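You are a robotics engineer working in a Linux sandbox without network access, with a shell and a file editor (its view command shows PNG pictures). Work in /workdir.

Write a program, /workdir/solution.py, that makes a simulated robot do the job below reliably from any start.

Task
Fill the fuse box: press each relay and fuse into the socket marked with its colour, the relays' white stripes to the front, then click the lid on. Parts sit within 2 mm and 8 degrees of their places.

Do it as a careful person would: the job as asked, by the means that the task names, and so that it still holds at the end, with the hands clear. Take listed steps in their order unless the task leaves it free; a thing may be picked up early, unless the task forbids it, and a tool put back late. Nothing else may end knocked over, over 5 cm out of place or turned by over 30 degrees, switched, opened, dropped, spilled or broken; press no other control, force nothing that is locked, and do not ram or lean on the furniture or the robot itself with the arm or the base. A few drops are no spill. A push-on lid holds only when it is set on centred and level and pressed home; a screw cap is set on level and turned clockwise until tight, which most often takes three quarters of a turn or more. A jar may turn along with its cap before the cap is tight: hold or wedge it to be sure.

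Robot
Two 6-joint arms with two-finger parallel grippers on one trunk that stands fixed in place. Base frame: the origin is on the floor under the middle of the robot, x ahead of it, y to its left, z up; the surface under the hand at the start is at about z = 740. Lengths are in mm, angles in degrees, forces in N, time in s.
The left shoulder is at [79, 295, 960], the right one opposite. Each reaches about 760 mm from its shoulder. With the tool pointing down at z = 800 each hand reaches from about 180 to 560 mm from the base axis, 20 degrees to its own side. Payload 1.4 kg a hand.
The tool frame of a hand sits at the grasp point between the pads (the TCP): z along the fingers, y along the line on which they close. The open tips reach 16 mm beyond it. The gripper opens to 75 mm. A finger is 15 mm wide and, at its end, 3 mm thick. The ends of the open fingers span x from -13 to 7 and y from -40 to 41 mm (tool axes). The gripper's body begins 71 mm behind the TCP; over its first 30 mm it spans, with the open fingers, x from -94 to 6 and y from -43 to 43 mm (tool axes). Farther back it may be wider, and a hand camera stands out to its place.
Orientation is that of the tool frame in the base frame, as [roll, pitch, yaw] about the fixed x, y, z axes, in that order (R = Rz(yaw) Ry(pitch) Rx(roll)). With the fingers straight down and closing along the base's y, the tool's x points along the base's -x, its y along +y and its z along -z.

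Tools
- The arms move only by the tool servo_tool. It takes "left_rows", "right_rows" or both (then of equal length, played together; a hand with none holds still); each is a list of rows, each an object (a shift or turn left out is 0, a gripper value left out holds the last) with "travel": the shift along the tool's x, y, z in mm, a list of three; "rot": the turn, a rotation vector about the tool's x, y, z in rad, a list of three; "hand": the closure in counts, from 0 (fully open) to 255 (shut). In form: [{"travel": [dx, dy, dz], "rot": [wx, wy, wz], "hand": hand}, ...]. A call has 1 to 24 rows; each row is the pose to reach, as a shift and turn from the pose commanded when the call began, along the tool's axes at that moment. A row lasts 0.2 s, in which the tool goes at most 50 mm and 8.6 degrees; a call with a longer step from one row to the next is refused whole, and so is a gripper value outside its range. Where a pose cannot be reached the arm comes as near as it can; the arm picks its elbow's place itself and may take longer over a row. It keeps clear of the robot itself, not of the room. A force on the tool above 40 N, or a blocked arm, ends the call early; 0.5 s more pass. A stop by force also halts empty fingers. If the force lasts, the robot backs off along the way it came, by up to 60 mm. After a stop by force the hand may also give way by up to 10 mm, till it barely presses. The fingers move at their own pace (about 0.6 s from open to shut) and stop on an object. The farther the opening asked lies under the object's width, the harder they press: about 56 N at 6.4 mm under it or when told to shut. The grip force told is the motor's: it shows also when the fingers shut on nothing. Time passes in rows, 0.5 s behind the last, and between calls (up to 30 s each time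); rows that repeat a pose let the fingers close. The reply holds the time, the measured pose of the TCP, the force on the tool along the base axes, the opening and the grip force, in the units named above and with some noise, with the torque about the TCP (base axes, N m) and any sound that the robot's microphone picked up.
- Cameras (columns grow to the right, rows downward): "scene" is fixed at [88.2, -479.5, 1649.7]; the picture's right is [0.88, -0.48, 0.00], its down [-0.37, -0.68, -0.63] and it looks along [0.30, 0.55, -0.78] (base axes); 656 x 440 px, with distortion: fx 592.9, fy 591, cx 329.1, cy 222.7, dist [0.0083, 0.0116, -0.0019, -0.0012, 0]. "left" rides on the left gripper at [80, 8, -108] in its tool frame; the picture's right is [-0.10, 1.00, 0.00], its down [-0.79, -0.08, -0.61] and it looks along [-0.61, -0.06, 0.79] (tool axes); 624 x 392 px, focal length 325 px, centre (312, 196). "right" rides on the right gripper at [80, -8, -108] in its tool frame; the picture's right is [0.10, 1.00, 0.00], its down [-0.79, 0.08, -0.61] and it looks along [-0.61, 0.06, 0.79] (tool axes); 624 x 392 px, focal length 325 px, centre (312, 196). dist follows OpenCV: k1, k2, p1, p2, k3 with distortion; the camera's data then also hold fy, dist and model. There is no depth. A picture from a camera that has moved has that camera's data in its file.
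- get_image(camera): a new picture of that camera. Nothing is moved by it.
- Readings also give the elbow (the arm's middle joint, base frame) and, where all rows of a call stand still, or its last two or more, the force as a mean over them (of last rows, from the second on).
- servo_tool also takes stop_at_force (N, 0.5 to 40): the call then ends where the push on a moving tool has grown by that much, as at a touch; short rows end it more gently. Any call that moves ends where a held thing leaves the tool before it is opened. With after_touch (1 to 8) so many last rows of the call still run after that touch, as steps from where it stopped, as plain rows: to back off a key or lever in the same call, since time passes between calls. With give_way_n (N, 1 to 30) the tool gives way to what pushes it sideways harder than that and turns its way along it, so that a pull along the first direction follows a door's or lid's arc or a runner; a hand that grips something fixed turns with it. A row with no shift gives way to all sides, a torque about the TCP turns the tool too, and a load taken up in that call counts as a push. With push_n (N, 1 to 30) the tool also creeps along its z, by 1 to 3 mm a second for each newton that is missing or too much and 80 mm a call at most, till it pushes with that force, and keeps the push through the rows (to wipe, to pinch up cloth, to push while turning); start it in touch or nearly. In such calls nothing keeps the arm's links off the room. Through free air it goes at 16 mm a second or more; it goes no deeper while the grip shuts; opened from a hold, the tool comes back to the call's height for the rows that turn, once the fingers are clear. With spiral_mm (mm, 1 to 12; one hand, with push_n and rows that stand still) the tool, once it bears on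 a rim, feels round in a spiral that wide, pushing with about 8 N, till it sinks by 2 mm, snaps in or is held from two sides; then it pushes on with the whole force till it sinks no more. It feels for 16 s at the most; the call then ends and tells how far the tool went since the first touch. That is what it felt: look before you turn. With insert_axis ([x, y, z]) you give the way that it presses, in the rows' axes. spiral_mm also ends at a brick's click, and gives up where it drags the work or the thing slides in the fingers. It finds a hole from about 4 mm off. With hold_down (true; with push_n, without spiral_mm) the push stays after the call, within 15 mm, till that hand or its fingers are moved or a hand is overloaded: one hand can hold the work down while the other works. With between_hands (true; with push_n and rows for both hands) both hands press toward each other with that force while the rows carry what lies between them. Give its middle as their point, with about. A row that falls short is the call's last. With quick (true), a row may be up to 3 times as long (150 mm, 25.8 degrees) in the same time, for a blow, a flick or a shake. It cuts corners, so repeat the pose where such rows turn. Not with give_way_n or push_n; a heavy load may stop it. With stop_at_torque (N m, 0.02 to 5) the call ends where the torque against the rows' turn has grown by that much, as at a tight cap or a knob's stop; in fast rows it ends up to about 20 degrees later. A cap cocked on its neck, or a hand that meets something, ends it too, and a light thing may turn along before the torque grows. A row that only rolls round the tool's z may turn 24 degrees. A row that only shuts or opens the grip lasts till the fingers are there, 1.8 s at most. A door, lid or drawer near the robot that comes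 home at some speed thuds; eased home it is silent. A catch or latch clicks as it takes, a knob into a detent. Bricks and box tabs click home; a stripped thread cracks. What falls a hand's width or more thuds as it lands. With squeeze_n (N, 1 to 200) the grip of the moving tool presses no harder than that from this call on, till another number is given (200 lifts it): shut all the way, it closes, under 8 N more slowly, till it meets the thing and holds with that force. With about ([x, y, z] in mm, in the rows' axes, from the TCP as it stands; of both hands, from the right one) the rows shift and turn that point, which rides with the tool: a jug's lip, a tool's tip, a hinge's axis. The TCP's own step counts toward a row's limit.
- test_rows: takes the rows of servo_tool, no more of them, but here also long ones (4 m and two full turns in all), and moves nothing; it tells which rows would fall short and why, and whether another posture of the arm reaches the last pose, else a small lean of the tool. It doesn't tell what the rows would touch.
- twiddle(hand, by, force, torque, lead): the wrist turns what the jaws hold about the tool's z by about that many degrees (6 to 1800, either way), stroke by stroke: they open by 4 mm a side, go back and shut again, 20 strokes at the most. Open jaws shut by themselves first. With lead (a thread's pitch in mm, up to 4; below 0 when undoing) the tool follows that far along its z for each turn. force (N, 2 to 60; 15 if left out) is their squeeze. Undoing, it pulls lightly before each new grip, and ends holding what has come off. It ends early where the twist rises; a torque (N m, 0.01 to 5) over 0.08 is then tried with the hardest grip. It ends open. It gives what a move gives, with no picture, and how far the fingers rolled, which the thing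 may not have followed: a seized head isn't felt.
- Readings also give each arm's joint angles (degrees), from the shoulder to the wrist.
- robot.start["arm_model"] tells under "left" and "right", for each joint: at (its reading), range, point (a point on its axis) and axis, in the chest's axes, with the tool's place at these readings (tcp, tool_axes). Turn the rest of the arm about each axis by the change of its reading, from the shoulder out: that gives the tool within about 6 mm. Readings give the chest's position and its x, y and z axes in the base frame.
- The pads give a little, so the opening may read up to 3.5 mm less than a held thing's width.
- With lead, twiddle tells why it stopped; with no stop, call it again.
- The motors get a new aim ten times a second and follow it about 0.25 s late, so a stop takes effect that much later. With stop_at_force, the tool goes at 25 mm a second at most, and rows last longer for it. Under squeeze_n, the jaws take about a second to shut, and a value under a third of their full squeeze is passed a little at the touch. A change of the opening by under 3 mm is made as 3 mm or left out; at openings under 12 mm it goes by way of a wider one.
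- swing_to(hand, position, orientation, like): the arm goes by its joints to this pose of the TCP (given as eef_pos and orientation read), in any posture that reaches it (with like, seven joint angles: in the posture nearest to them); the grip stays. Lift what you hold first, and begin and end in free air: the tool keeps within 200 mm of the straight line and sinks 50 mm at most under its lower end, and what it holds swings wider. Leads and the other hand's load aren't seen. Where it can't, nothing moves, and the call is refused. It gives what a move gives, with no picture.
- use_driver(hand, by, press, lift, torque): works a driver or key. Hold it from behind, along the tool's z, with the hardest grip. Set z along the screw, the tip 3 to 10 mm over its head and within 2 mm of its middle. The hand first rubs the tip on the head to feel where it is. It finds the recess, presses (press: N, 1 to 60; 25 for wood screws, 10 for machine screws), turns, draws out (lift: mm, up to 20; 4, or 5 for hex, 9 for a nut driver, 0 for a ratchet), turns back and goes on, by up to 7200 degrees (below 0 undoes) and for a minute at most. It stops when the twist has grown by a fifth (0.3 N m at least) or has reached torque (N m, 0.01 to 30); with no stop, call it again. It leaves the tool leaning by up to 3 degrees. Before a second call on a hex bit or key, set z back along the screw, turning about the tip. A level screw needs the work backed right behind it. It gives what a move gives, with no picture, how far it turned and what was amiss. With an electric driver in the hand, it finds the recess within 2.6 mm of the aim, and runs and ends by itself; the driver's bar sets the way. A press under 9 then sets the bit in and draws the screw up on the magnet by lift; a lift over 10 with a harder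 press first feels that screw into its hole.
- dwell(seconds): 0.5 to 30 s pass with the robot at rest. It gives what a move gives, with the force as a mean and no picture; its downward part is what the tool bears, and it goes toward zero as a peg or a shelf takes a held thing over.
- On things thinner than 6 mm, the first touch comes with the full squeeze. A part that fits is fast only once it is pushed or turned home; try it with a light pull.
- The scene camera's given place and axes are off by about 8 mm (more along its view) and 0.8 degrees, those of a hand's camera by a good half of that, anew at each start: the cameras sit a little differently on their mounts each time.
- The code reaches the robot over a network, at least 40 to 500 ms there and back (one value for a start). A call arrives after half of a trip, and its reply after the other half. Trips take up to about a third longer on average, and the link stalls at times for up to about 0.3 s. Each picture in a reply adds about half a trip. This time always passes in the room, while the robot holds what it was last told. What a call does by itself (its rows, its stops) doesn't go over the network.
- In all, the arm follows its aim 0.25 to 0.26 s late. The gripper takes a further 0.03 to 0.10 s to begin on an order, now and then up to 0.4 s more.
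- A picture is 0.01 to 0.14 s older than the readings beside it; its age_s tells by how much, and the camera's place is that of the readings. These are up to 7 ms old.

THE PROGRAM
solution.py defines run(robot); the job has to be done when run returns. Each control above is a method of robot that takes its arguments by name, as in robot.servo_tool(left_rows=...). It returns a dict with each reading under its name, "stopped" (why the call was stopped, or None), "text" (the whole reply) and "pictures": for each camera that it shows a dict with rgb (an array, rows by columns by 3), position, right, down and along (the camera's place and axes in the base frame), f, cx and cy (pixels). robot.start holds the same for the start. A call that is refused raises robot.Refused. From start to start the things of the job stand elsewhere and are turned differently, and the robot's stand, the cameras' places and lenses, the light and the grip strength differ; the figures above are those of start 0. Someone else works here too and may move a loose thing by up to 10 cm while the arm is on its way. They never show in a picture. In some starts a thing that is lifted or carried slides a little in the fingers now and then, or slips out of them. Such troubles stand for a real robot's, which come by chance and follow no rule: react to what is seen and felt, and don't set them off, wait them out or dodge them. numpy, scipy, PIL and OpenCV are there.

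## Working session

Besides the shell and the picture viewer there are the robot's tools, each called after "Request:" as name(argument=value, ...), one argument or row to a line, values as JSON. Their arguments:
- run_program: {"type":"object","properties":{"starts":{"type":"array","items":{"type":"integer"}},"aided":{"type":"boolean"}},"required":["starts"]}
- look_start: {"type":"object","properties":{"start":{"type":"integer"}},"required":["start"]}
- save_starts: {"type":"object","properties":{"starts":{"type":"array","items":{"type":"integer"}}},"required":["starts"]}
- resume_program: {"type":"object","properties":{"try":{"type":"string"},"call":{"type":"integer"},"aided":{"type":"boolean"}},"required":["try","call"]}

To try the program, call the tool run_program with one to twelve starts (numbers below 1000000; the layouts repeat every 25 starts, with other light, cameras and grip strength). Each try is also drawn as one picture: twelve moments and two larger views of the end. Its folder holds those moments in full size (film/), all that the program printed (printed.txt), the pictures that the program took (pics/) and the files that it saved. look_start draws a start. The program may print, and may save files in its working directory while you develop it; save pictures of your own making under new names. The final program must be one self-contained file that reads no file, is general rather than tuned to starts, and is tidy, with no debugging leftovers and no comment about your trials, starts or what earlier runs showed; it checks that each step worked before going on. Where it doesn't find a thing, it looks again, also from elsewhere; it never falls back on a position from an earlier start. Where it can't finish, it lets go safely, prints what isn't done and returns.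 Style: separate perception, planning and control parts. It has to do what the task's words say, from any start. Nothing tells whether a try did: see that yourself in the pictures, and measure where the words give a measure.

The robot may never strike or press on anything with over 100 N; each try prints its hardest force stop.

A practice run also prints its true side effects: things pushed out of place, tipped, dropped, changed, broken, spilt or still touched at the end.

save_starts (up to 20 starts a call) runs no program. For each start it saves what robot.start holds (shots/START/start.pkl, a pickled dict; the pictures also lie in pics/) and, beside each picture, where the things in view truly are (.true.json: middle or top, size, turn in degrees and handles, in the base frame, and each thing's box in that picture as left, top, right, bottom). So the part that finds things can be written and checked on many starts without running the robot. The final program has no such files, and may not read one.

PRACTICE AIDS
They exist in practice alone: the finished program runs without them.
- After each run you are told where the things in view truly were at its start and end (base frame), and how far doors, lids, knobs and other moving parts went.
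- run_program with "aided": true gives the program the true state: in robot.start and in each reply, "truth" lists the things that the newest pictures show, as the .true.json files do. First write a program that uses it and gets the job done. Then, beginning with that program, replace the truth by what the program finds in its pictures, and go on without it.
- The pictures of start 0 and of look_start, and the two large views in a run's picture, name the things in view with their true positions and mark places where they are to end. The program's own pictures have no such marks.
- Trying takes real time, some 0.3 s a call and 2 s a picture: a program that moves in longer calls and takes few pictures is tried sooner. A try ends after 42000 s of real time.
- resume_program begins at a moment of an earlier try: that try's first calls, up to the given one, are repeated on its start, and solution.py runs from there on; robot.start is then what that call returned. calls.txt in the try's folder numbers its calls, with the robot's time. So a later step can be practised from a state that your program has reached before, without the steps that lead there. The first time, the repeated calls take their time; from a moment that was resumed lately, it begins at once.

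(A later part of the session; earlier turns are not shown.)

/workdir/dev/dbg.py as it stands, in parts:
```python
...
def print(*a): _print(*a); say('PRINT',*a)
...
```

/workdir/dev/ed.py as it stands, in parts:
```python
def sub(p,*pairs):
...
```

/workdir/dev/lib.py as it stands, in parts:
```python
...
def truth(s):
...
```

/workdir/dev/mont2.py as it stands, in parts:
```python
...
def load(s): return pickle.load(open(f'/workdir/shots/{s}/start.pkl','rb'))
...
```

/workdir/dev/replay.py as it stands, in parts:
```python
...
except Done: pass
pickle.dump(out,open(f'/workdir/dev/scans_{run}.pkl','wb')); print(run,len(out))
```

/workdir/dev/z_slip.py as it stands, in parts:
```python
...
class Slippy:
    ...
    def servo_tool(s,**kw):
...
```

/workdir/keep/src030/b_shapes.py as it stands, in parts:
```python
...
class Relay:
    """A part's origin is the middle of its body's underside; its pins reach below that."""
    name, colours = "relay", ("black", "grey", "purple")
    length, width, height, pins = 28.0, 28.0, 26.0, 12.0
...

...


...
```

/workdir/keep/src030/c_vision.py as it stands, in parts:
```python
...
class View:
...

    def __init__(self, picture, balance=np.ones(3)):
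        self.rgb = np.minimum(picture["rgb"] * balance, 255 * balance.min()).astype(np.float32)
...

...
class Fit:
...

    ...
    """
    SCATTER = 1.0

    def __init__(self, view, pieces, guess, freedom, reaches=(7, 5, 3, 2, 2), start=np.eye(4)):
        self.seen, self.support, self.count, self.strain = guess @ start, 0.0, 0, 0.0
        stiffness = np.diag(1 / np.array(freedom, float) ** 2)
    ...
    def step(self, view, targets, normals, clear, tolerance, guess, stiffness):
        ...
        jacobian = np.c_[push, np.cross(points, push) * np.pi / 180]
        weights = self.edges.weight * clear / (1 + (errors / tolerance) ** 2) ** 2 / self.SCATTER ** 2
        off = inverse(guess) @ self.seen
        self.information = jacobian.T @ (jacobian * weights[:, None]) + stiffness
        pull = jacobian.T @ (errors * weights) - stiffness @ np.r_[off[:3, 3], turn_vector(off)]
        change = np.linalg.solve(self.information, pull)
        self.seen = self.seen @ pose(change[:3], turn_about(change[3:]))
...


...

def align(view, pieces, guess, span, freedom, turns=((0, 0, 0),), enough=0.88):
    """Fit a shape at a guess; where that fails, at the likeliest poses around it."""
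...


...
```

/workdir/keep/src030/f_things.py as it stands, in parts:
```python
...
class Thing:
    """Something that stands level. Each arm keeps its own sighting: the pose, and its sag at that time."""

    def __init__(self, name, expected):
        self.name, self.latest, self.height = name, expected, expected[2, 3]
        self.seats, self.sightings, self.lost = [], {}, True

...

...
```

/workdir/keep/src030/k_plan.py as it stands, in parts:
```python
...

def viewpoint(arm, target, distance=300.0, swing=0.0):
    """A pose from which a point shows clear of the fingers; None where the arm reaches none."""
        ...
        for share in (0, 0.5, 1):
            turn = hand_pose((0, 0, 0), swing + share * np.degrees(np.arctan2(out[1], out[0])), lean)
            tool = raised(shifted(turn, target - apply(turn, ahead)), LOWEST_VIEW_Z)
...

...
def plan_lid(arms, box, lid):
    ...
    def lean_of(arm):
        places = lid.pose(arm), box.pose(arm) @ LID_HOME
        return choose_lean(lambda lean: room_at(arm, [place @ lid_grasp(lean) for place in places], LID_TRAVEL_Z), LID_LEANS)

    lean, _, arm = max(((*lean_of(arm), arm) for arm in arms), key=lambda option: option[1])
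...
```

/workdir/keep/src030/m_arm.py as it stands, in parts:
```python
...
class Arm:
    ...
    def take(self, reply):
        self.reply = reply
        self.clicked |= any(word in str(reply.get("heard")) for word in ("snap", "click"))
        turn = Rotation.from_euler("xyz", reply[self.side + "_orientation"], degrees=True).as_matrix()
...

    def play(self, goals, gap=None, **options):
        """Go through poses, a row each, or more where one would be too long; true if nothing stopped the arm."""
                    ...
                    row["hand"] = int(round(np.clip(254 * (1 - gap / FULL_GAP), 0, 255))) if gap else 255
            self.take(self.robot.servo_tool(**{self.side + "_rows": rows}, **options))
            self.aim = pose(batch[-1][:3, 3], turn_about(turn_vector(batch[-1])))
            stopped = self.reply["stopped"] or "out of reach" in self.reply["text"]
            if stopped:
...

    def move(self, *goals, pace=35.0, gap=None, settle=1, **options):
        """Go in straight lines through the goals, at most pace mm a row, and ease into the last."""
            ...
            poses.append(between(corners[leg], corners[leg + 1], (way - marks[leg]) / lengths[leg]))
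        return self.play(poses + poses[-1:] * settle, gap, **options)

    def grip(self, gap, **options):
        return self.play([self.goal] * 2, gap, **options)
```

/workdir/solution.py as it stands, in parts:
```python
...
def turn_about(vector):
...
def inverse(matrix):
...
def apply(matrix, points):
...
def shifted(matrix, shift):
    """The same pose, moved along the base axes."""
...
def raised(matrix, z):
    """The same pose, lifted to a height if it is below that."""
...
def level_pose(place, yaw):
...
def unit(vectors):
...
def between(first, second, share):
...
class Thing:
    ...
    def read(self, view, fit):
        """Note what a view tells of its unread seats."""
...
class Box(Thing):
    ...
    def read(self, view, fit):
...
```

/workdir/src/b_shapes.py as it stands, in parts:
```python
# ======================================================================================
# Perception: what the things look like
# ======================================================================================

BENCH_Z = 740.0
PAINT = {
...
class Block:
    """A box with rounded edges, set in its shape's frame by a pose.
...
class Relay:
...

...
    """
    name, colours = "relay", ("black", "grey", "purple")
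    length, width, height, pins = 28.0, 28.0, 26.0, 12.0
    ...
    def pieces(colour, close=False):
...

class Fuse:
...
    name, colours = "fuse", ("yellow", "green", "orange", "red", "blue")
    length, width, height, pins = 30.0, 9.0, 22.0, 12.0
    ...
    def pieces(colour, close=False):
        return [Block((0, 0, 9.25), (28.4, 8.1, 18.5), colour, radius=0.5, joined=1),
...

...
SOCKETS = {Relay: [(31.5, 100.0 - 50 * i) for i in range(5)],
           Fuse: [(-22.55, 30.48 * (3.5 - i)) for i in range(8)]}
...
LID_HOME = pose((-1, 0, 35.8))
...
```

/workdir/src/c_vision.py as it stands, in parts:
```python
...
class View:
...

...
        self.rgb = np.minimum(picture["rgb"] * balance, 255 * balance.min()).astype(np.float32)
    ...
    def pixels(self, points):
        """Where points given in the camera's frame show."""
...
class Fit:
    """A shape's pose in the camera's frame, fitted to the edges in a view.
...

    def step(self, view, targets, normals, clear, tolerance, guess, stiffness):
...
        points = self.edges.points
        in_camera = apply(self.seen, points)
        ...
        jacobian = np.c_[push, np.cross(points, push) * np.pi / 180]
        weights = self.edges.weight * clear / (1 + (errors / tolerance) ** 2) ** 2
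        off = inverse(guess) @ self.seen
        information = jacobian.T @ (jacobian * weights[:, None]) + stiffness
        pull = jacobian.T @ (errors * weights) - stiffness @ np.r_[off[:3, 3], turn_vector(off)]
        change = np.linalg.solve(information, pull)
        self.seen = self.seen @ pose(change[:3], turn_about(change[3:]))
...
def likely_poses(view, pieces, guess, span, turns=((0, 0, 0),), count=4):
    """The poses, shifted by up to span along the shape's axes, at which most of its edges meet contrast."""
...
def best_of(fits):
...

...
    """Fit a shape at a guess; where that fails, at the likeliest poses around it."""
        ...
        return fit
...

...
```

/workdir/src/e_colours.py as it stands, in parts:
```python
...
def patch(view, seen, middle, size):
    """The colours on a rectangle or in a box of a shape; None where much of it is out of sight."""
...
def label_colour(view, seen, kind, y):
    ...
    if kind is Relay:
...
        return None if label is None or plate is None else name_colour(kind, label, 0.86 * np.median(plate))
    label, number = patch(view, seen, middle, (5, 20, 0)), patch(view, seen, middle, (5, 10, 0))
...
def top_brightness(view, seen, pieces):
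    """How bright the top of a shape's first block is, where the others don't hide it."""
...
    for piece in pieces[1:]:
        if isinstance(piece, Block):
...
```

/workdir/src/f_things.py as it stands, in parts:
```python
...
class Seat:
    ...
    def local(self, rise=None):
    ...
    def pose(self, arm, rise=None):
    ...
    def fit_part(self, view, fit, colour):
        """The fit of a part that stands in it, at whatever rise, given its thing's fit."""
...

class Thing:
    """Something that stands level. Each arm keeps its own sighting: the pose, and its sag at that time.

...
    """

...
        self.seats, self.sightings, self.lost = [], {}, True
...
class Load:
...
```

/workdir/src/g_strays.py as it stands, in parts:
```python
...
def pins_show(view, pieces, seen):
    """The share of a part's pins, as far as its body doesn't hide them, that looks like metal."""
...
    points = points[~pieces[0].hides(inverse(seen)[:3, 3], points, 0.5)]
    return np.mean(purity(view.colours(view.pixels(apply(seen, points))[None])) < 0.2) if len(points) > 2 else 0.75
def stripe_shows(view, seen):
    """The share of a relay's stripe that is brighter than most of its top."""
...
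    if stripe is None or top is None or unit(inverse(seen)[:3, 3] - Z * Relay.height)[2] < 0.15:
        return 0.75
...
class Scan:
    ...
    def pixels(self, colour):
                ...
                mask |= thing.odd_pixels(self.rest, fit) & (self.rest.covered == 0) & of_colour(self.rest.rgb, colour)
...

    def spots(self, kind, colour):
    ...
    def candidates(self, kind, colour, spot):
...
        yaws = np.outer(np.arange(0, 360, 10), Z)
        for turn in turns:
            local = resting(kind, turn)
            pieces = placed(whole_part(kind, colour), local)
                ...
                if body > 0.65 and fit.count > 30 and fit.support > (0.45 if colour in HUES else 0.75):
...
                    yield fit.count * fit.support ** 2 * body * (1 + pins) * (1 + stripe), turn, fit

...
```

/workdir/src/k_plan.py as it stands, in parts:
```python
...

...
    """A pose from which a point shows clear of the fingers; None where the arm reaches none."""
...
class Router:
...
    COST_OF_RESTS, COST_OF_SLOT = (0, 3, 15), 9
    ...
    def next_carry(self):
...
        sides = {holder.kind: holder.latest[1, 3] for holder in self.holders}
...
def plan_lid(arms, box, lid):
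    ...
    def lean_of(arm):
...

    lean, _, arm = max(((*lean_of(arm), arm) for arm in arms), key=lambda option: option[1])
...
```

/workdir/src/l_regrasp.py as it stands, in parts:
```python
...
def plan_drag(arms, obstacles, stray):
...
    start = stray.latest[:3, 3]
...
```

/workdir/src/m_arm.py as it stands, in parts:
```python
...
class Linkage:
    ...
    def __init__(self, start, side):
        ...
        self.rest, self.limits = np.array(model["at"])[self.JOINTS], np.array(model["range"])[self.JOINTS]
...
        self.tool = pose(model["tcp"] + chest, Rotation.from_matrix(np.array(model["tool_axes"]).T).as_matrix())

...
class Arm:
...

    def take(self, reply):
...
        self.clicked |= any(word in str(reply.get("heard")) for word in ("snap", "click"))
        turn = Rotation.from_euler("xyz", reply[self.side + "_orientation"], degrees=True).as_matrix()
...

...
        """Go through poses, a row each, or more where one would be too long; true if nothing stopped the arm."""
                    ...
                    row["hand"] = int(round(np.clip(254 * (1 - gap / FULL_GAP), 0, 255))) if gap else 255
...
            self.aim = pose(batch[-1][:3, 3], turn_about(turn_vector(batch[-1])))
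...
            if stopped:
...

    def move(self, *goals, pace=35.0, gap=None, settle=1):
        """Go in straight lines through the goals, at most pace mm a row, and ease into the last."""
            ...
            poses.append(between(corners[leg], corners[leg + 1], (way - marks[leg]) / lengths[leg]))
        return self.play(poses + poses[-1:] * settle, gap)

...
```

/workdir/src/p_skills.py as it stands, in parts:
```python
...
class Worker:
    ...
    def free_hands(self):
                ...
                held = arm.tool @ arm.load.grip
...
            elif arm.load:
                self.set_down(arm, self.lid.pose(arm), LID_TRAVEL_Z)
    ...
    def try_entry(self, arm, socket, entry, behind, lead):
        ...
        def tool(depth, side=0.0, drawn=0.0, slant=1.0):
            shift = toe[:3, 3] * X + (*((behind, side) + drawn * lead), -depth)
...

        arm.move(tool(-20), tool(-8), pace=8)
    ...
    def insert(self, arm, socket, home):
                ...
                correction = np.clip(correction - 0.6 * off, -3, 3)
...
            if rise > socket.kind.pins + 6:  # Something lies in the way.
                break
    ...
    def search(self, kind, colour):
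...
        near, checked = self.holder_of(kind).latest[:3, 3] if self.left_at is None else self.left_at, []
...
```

```bash
cd /workdir; awk 'length>120{print FILENAME": "FNR": "length}' src/*.py | wc -l;  awk 'length>120{print FILENAME":"FNR": "$0}' src/*.py; python - <<'EOF'
import ast,re,collections
s=open('/workdir/solution.py').read(); t=ast.parse(s)
names=collections.Counter(re.findall(r'[A-Za-z_]\w*',re.sub(r'""".*?"""','',s,flags=re.S)))
print([n for n,c in names.items() if c==1 and any(isinstance(x,(ast.FunctionDef,ast.ClassDef)) and x.name==n or isinstance(x,ast.Name) and x.id==n and isinstance(x.ctx,ast.Store) or isinstance(x,ast.Attribute) and x.attr==n and isinstance(x.ctx,ast.Store) or isinstance(x,ast.arg) and x.arg==n or isinstance(x,ast.alias) and x.name==n for x in ast.walk(t))])
for f in ast.walk(t):
    if isinstance(f,ast.FunctionDef):
        used={x.id for x in ast.walk(f) if isinstance(x,ast.Name) and isinstance(x.ctx,ast.Load)}
        st={x.id for x in ast.walk(f) if isinstance(x,ast.Name) and isinstance(x.ctx,ast.Store)}|{a.arg for a in f.args.args}
        u=st-used-{'self','_'}
        if u: print(f.name,u)
EOF
cd dev; python - <<'EOF'
from lib import *
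for s in range(25):
    T=truth(s); h=[t for t in T if t['name']=='relay holder']
    print(s,[round((t['yaw']-h[0]['yaw']+180)%360-180) for t in T if t['name'].endswith(' relay')] if h else None,end='; ')
EOF
```

```text
23
src/b_shapes.py:127:                 Block((0, 0, 20.1), (29.9, 9.2, 3.2), "some fuse", radius=0.5, creases=close, joined=0 if close else -1)]
src/b_shapes.py:135:     return pieces + [Block((x, y, -kind.pins / 2), (*size, kind.pins), "pin", joined=1, weight=0.5) for x, y, *size in kind.blades]
src/c_vision.py:193:     return best_of([fit] + [Fit(view, pieces, start, freedom) for start in likely_poses(view, pieces, guess, span, turns)])
src/e_colours.py:52:         label, plate = patch(view, seen, middle, (7, 36, 0)), patch(view, seen, (SOCKETS[kind][0][0], y, 0), (26, 26, 0))
src/e_colours.py:78:     grid = np.stack(np.meshgrid(*(np.linspace(-half + 4, half - 4, 21) for half in pieces[0].half[:2]), 0), -1).reshape(-1, 3)
src/f_things.py:45:         return best_of(Fit(view, self.kind.pieces(colour), fit.seen @ self.local(rise), (0.6, 0.6, 2, 1.5, 1.5, 1.5), (5, 3, 2))
src/g_strays.py:58:     points = np.vstack([apply(piece.pose, np.outer(np.linspace(-4, 4, 5), Z)) for piece in pieces if piece.colour == "pin"])
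src/g_strays.py:65:     stripe, top = patch(view, seen, (-9.7, 0, Relay.height), (3, 19, 0)), patch(view, seen, (0, 0, Relay.height), (25, 25, 0))
src/g_strays.py:87:         self.seen = [fit.seen if fit else inverse(arm.camera) @ thing.pose(arm) for thing, fit in zip(things, self.fits)]
src/g_strays.py:99:         return cv2.morphologyEx(cv2.morphologyEx(mask, cv2.MORPH_CLOSE, np.ones((3, 3))), cv2.MORPH_OPEN, np.ones((5, 5)))
src/g_strays.py:128:         """The ways in which a part could lie at a spot: how well each agrees with the view, the part's turn, its fit."""
src/g_strays.py:131:         for turn in [HEAD_DOWN, *ON_SIDE, UPRIGHT] if kind is Relay else [HEAD_DOWN, ON_SIDE[0]] + [UPRIGHT] * int(on_top):
src/g_strays.py:138:                     pins, stripe = pins_show(self.rest, pieces, fit.seen), kind is Relay and stripe_shows(self.rest, fit.seen @ local)
src/k_plan.py:71:     """The ways of the parts to their sockets. Where no arm reaches both ends well, a part rests in free seats between."""
src/k_plan.py:107:         """The next carry, or None. Parts that rest in the box come first; sockets far from their holder are filled first."""
src/k_plan.py:127:         return choose_lean(lambda lean: room_at(arm, [place @ lid_grasp(lean) for place in places], LID_TRAVEL_Z), LID_LEANS)
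src/l_regrasp.py:74:         return [level_pose(spot, yaw) @ resting(self.kind, turn) for spot in spots for yaw in range(0, 360, 30) for turn in turns]
src/l_regrasp.py:111:     """An arm, its pose in the stray's frame with the fingertips on top of the part, and a shift into the open; or None."""
src/m_arm.py:33:         self.points, self.axes = np.array(model["point"])[self.JOINTS] + chest, unit(np.array(model["axis"])[self.JOINTS])
src/p_skills.py:137:                 self.set_down(arm, shifted(resting(arm.load.kind, held[:3, :3]), Obstacles(self.things).free_spot(held[1, 3])))
src/p_skills.py:186:             return arm.load.tool_for(socket.pose(arm, 0) @ pose(shift, turn_about(-Y * slant * entry.tilt)) @ inverse(toe))
src/p_skills.py:223:             arm.move(raised(arm.goal, arm.load.tool_for(socket.pose(arm, socket.kind.pins + 6))[2, 3]), pace=5, settle=0)
src/p_skills.py:276:         """Look over the bench for a missing part, closely at whatever may be it, till it shows in a seat or as the stray."""
['numpy', '__str__', 'run']
pieces {'close'}
lines {'eye'}
read {'view', 'fit'}
odd_pixels {'fit'}
0 [0, 0, 0, 0, 0]; 1 [0, 0, 0, 0, 0]; 2 [0, 0, 0, 0, 0]; 3 [0, 0, 0, 0, 0]; 4 [0, 0, 0, 0, 0]; 5 [0, 0, 0, 0, 0]; 6 [0, 0, 0, 0, 0]; 7 [0, 0, 0, 0, 0]; 8 [0, 0, 0, 0, 0]; 9 [0, 0, 0, 0, 0]; 10 [0, 0, 0, 0, 0]; 11 [0, 0, 0, 0, 0]; 12 [0, 0, 0, 0, 0]; 13 [0, 0, 0, 0, 0]; 14 [0, 0, 0]; 15 [0, 0, 0, 0, 0]; 16 [0, 0, 0, 0, 0]; 17 [0, 0, 0, 0, 0]; 18 [0, 0, 0, 0, 0]; 19 [0, 0, 0, 0, 0]; 20 [0, 0, 0, 0, 0]; 21 [0, 0, 0, 0, 0]; 22 [0, 0, 0, 0, 0]; 23 [0, 0, 0, 0, 0]; 24 [0, 0, 0, 0, 0]; 
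```

```bash
cd /workdir/dev; cat > /tmp/e.py <<'EOF'
import sys,glob; sys.path.insert(0,'/workdir/dev')
from ed import *
sub('src/b_shapes.py',
('''                Block((0, 0, 20.1), (29.9, 9.2, 3.2), "some fuse", radius=0.5, creases=close, joined=0 if close else -1)]''',
'''                Block((0, 0, 20.1), (29.9, 9.2, 3.2), "some fuse", 0.5, creases=close, joined=0 if close else -1)]'''),
('''    return pieces + [Block((x, y, -kind.pins / 2), (*size, kind.pins), "pin", joined=1, weight=0.5) for x, y, *size in kind.blades]''',
'''    return pieces + [Block((x, y, -kind.pins / 2), (*size, kind.pins), "pin", joined=1, weight=0.5)
                     for x, y, *size in kind.blades]'''),
('''    """A part's origin is the middle of its body's underside; its pins reach below that."""
    name, colours = "relay"''','''    """A kind of part. Its origin is the middle of its body's underside; its pins reach below that.

    pieces gives its shape, as it shows from close by or from afar.
    """
    name, colours = "relay"'''),
('''class Fuse:
''','''class Fuse:
    """The other kind of part."""
'''))
sub('src/c_vision.py',
('''    return best_of([fit] + [Fit(view, pieces, start, freedom) for start in likely_poses(view, pieces, guess, span, turns)])''',
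'''    starts = likely_poses(view, pieces, guess, span)
    return best_of([fit] + [Fit(view, pieces, start, freedom) for start in starts])'''),
("def align(view, pieces, guess, span, freedom, turns=((0, 0, 0),), enough=0.88):","def align(view, pieces, guess, span, freedom, enough=0.88):"),
("self.information = jacobian.T","information = jacobian.T"),("np.linalg.solve(self.information, pull)","np.linalg.solve(information, pull)"),
('''    """
    SCATTER = 1.0

''','''    """

'''),(" ** 2) ** 2 / self.SCATTER ** 2"," ** 2) ** 2"),
("def __init__(self, picture, balance=np.ones(3)):","def __init__(self, picture, balance):"),
('''    def step(self, view, targets, normals, clear, tolerance, guess, stiffness):
''','''    def step(self, view, targets, normals, clear, tolerance, guess, stiffness):
        """One step of robust least squares; gives the errors that are left, in pixels."""
'''))
sub('src/e_colours.py',
('''        label, plate = patch(view, seen, middle, (7, 36, 0)), patch(view, seen, (SOCKETS[kind][0][0], y, 0), (26, 26, 0))
''','''        label = patch(view, seen, middle, (7, 36, 0))
        plate = patch(view, seen, (SOCKETS[kind][0][0], y, 0), (26, 26, 0))
'''),
('''    grid = np.stack(np.meshgrid(*(np.linspace(-half + 4, half - 4, 21) for half in pieces[0].half[:2]), 0), -1).reshape(-1, 3)
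''','''    lines = [np.linspace(-half + 4, half - 4, 21) for half in pieces[0].half[:2]]
    grid = np.stack(np.meshgrid(*lines, 0), -1).reshape(-1, 3)
'''))
sub('src/f_things.py',
('''        return best_of(Fit(view, self.kind.pieces(colour), fit.seen @ self.local(rise), (0.6, 0.6, 2, 1.5, 1.5, 1.5), (5, 3, 2))
                       for rise in (0, 4, 8, 12))''',
'''        pieces, freedom = self.kind.pieces(colour), (0.6, 0.6, 2, 1.5, 1.5, 1.5)
        return best_of(Fit(view, pieces, fit.seen @ self.local(rise), freedom, (5, 3, 2)) for rise in (0, 4, 8, 12))'''),
('''    """Something that stands level. Each arm keeps its own sighting: the pose, and its sag at that time."""

    def __init__(self, name, expected):
        self.name, self.latest, self.height = name, expected, expected[2, 3]''',
'''    """Something that stands level. Each arm keeps its own sighting: the pose, and its sag at that time.

    While it is lost, its latest pose tells no more than where to look first.
    """

    def __init__(self, name, look_first):
        self.name, self.latest, self.height = name, look_first, look_first[2, 3]'''))
sub('src/g_strays.py',
('''    points = np.vstack([apply(piece.pose, np.outer(np.linspace(-4, 4, 5), Z)) for piece in pieces if piece.colour == "pin"])
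''','''    line = np.outer(np.linspace(-4, 4, 5), Z)
    points = np.vstack([apply(piece.pose, line) for piece in pieces if piece.colour == "pin"])
'''),
('''    stripe, top = patch(view, seen, (-9.7, 0, Relay.height), (3, 19, 0)), patch(view, seen, (0, 0, Relay.height), (25, 25, 0))
''','''    stripe = patch(view, seen, (-9.7, 0, Relay.height), (3, 19, 0))
    top = patch(view, seen, (0, 0, Relay.height), (25, 25, 0))
'''),
('''        self.seen = [fit.seen if fit else inverse(arm.camera) @ thing.pose(arm) for thing, fit in zip(things, self.fits)]
''','''        self.seen = [fit.seen if fit else inverse(arm.camera) @ thing.pose(arm)
                     for thing, fit in zip(things, self.fits)]
'''),
('''        return cv2.morphologyEx(cv2.morphologyEx(mask, cv2.MORPH_CLOSE, np.ones((3, 3))), cv2.MORPH_OPEN, np.ones((5, 5)))
''','''        mask = cv2.morphologyEx(mask, cv2.MORPH_CLOSE, np.ones((3, 3)))
        return cv2.morphologyEx(mask, cv2.MORPH_OPEN, np.ones((5, 5)))
'''),
('''        """The ways in which a part could lie at a spot: how well each agrees with the view, the part's turn, its fit."""
        on_top = spot[2] > BENCH_Z + 10
        yaws = np.outer(np.arange(0, 360, 10), Z)
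        for turn in [HEAD_DOWN, *ON_SIDE, UPRIGHT] if kind is Relay else [HEAD_DOWN, ON_SIDE[0]] + [UPRIGHT] * int(on_top):
''','''        """The ways in which a part could lie at a spot: how well each agrees with the view, its turn, its fit."""
        turns = [HEAD_DOWN, *(ON_SIDE if kind is Relay else ON_SIDE[:1])]
        if kind is Relay or spot[2] > BENCH_Z + 10:
            turns.append(UPRIGHT)
        yaws = np.outer(np.arange(0, 360, 10), Z)
        for turn in turns:
'''),
('''                    pins, stripe = pins_show(self.rest, pieces, fit.seen), kind is Relay and stripe_shows(self.rest, fit.seen @ local)
''','''                    pins = pins_show(self.rest, pieces, fit.seen)
                    stripe = stripe_shows(self.rest, fit.seen @ local) if kind is Relay else 0
'''))
sub('src/k_plan.py',
('''"""The ways of the parts to their sockets. Where no arm reaches both ends well, a part rests in free seats between."""''',
'''"""The parts' ways to their sockets. Where no arm reaches both ends well, a part rests in free seats between."""'''),
('''"""The next carry, or None. Parts that rest in the box come first; sockets far from their holder are filled first."""''',
'''"""The next carry, or None. Parts that rest in the box come first, and so do sockets far from their holder."""'''),
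('''        places = lid.pose(arm), box.pose(arm) @ LID_HOME
        return choose_lean(lambda lean: room_at(arm, [place @ lid_grasp(lean) for place in places], LID_TRAVEL_Z), LID_LEANS)
''','''        ends = np.array([lid.pose(arm), box.pose(arm) @ LID_HOME])
        return choose_lean(lambda lean: room_at(arm, ends @ lid_grasp(lean), LID_TRAVEL_Z), LID_LEANS)
'''),
("def viewpoint(arm, target, distance=300.0, swing=0.0):","def viewpoint(arm, target, distance):"),("swing + share","share"))
sub('src/l_regrasp.py',
('''        return [level_pose(spot, yaw) @ resting(self.kind, turn) for spot in spots for yaw in range(0, 360, 30) for turn in turns]
''','''        return [level_pose(spot, yaw) @ resting(self.kind, turn)
                for spot, yaw, turn in product(spots, range(0, 360, 30), turns)]
'''),
('''"""An arm, its pose in the stray's frame with the fingertips on top of the part, and a shift into the open; or None."""''',
'''"""An arm, its pose in the stray's frame with the fingertips on the part, and a shift into the open; or None."""'''))
sub('src/m_arm.py',
('''        self.points, self.axes = np.array(model["point"])[self.JOINTS] + chest, unit(np.array(model["axis"])[self.JOINTS])
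''','''        self.points = np.array(model["point"])[self.JOINTS] + chest
        self.axes = unit(np.array(model["axis"])[self.JOINTS])
'''),
("    def play(self, goals, gap=None, **options):","    def play(self, goals, gap=None):"),
('''{self.side + "_rows": rows}, **options))''','''{self.side + "_rows": rows}))'''),
("gap=None, settle=1, **options):","gap=None, settle=1):"),("settle, gap, **options)","settle, gap)"),
('''    def grip(self, gap, **options):
        return self.play([self.goal] * 2, gap, **options)''','''    def grip(self, gap):
        return self.play([self.goal] * 2, gap)'''),
("        self.reply = reply\n",""),
('''            self.take(self.robot.servo_tool(**{self.side + "_rows": rows}))
''','''            reply = self.robot.servo_tool(**{self.side + "_rows": rows})
            self.take(reply)
'''),
('''stopped = self.reply["stopped"] or "out of reach" in self.reply["text"]''','''stopped = reply["stopped"] or "out of reach" in reply["text"]'''),
('''    def take(self, reply):
''','''    def take(self, reply):
        """Note a reply's readings."""
'''))
sub('src/p_skills.py',
('''                self.set_down(arm, shifted(resting(arm.load.kind, held[:3, :3]), Obstacles(self.things).free_spot(held[1, 3])))
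''','''                spot = Obstacles(self.things).free_spot(held[1, 3])
                self.set_down(arm, shifted(resting(arm.load.kind, held[:3, :3]), spot))
'''),
('''            return arm.load.tool_for(socket.pose(arm, 0) @ pose(shift, turn_about(-Y * slant * entry.tilt)) @ inverse(toe))
''','''            tilted = pose(shift, turn_about(-Y * slant * entry.tilt)) @ inverse(toe)
            return arm.load.tool_for(socket.pose(arm, 0) @ tilted)
'''),
('''            arm.move(raised(arm.goal, arm.load.tool_for(socket.pose(arm, socket.kind.pins + 6))[2, 3]), pace=5, settle=0)
''','''            clear = arm.load.tool_for(socket.pose(arm, socket.kind.pins + 6))
            arm.move(raised(arm.goal, clear[2, 3]), pace=5, settle=0)
'''),
('''"""Look over the bench for a missing part, closely at whatever may be it, till it shows in a seat or as the stray."""''',
'''"""Look over the bench for a missing part, closely at whatever may be it, till it shows in a seat or astray."""'''))
for f in sorted(glob.glob('/workdir/src/*.py')):
    s=open(f).read().strip('\n')+'\n'
    if f.endswith('y_run.py'):
        s='''# ======================================================================================
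# Control: the job from start to end
# ======================================================================================

'''+s
    else: s+='\n\n'
    open(f,'w').write(s)
EOF
python /tmp/e.py; cd ..; dev/mk.sh; awk 'length>120{print FILENAME":"FNR": "$0}' src/*.py; grep -n "\.reply\|options\b" src/m_arm.py src/p_skills.py dev/z_slip.py dev/dbg.py; grep -n "align(" src/*.py; wc -l solution.py
```

```text
dev/dbg.py:5:np.set_printoptions(suppress=True,precision=2,linewidth=200)
src/c_vision.py:188:def align(view, pieces, guess, span, freedom, enough=0.88):
src/c_vision.py:272:    return fit and align(view, pieces, fit.seen, (15, 15, 15), freedom)
src/d_camera.py:38:    return align(view, pieces, inverse(mount), (14, 14, 16), (5, 5, 5, 0.01, 0.01, 0.01), enough=1.1)
src/f_things.py:103:        fit = align(view, pieces, inverse(arm.camera) @ guess, (14, 14, 14), (8, 8, 8, 2, 2, 2))
src/g_strays.py:32:        fit = align(view, self.body(), guess, (18, 18, 18), (8, 8, 8, 1.5, 1.5, 4), enough=1.1)
1972 solution.py
```

```bash
cd /workdir; cp -r src keep/src030t; python -c "
import solution"; grep -n "say(\|DROP\|pickle" solution.py | head
```

```text
(no output)
```

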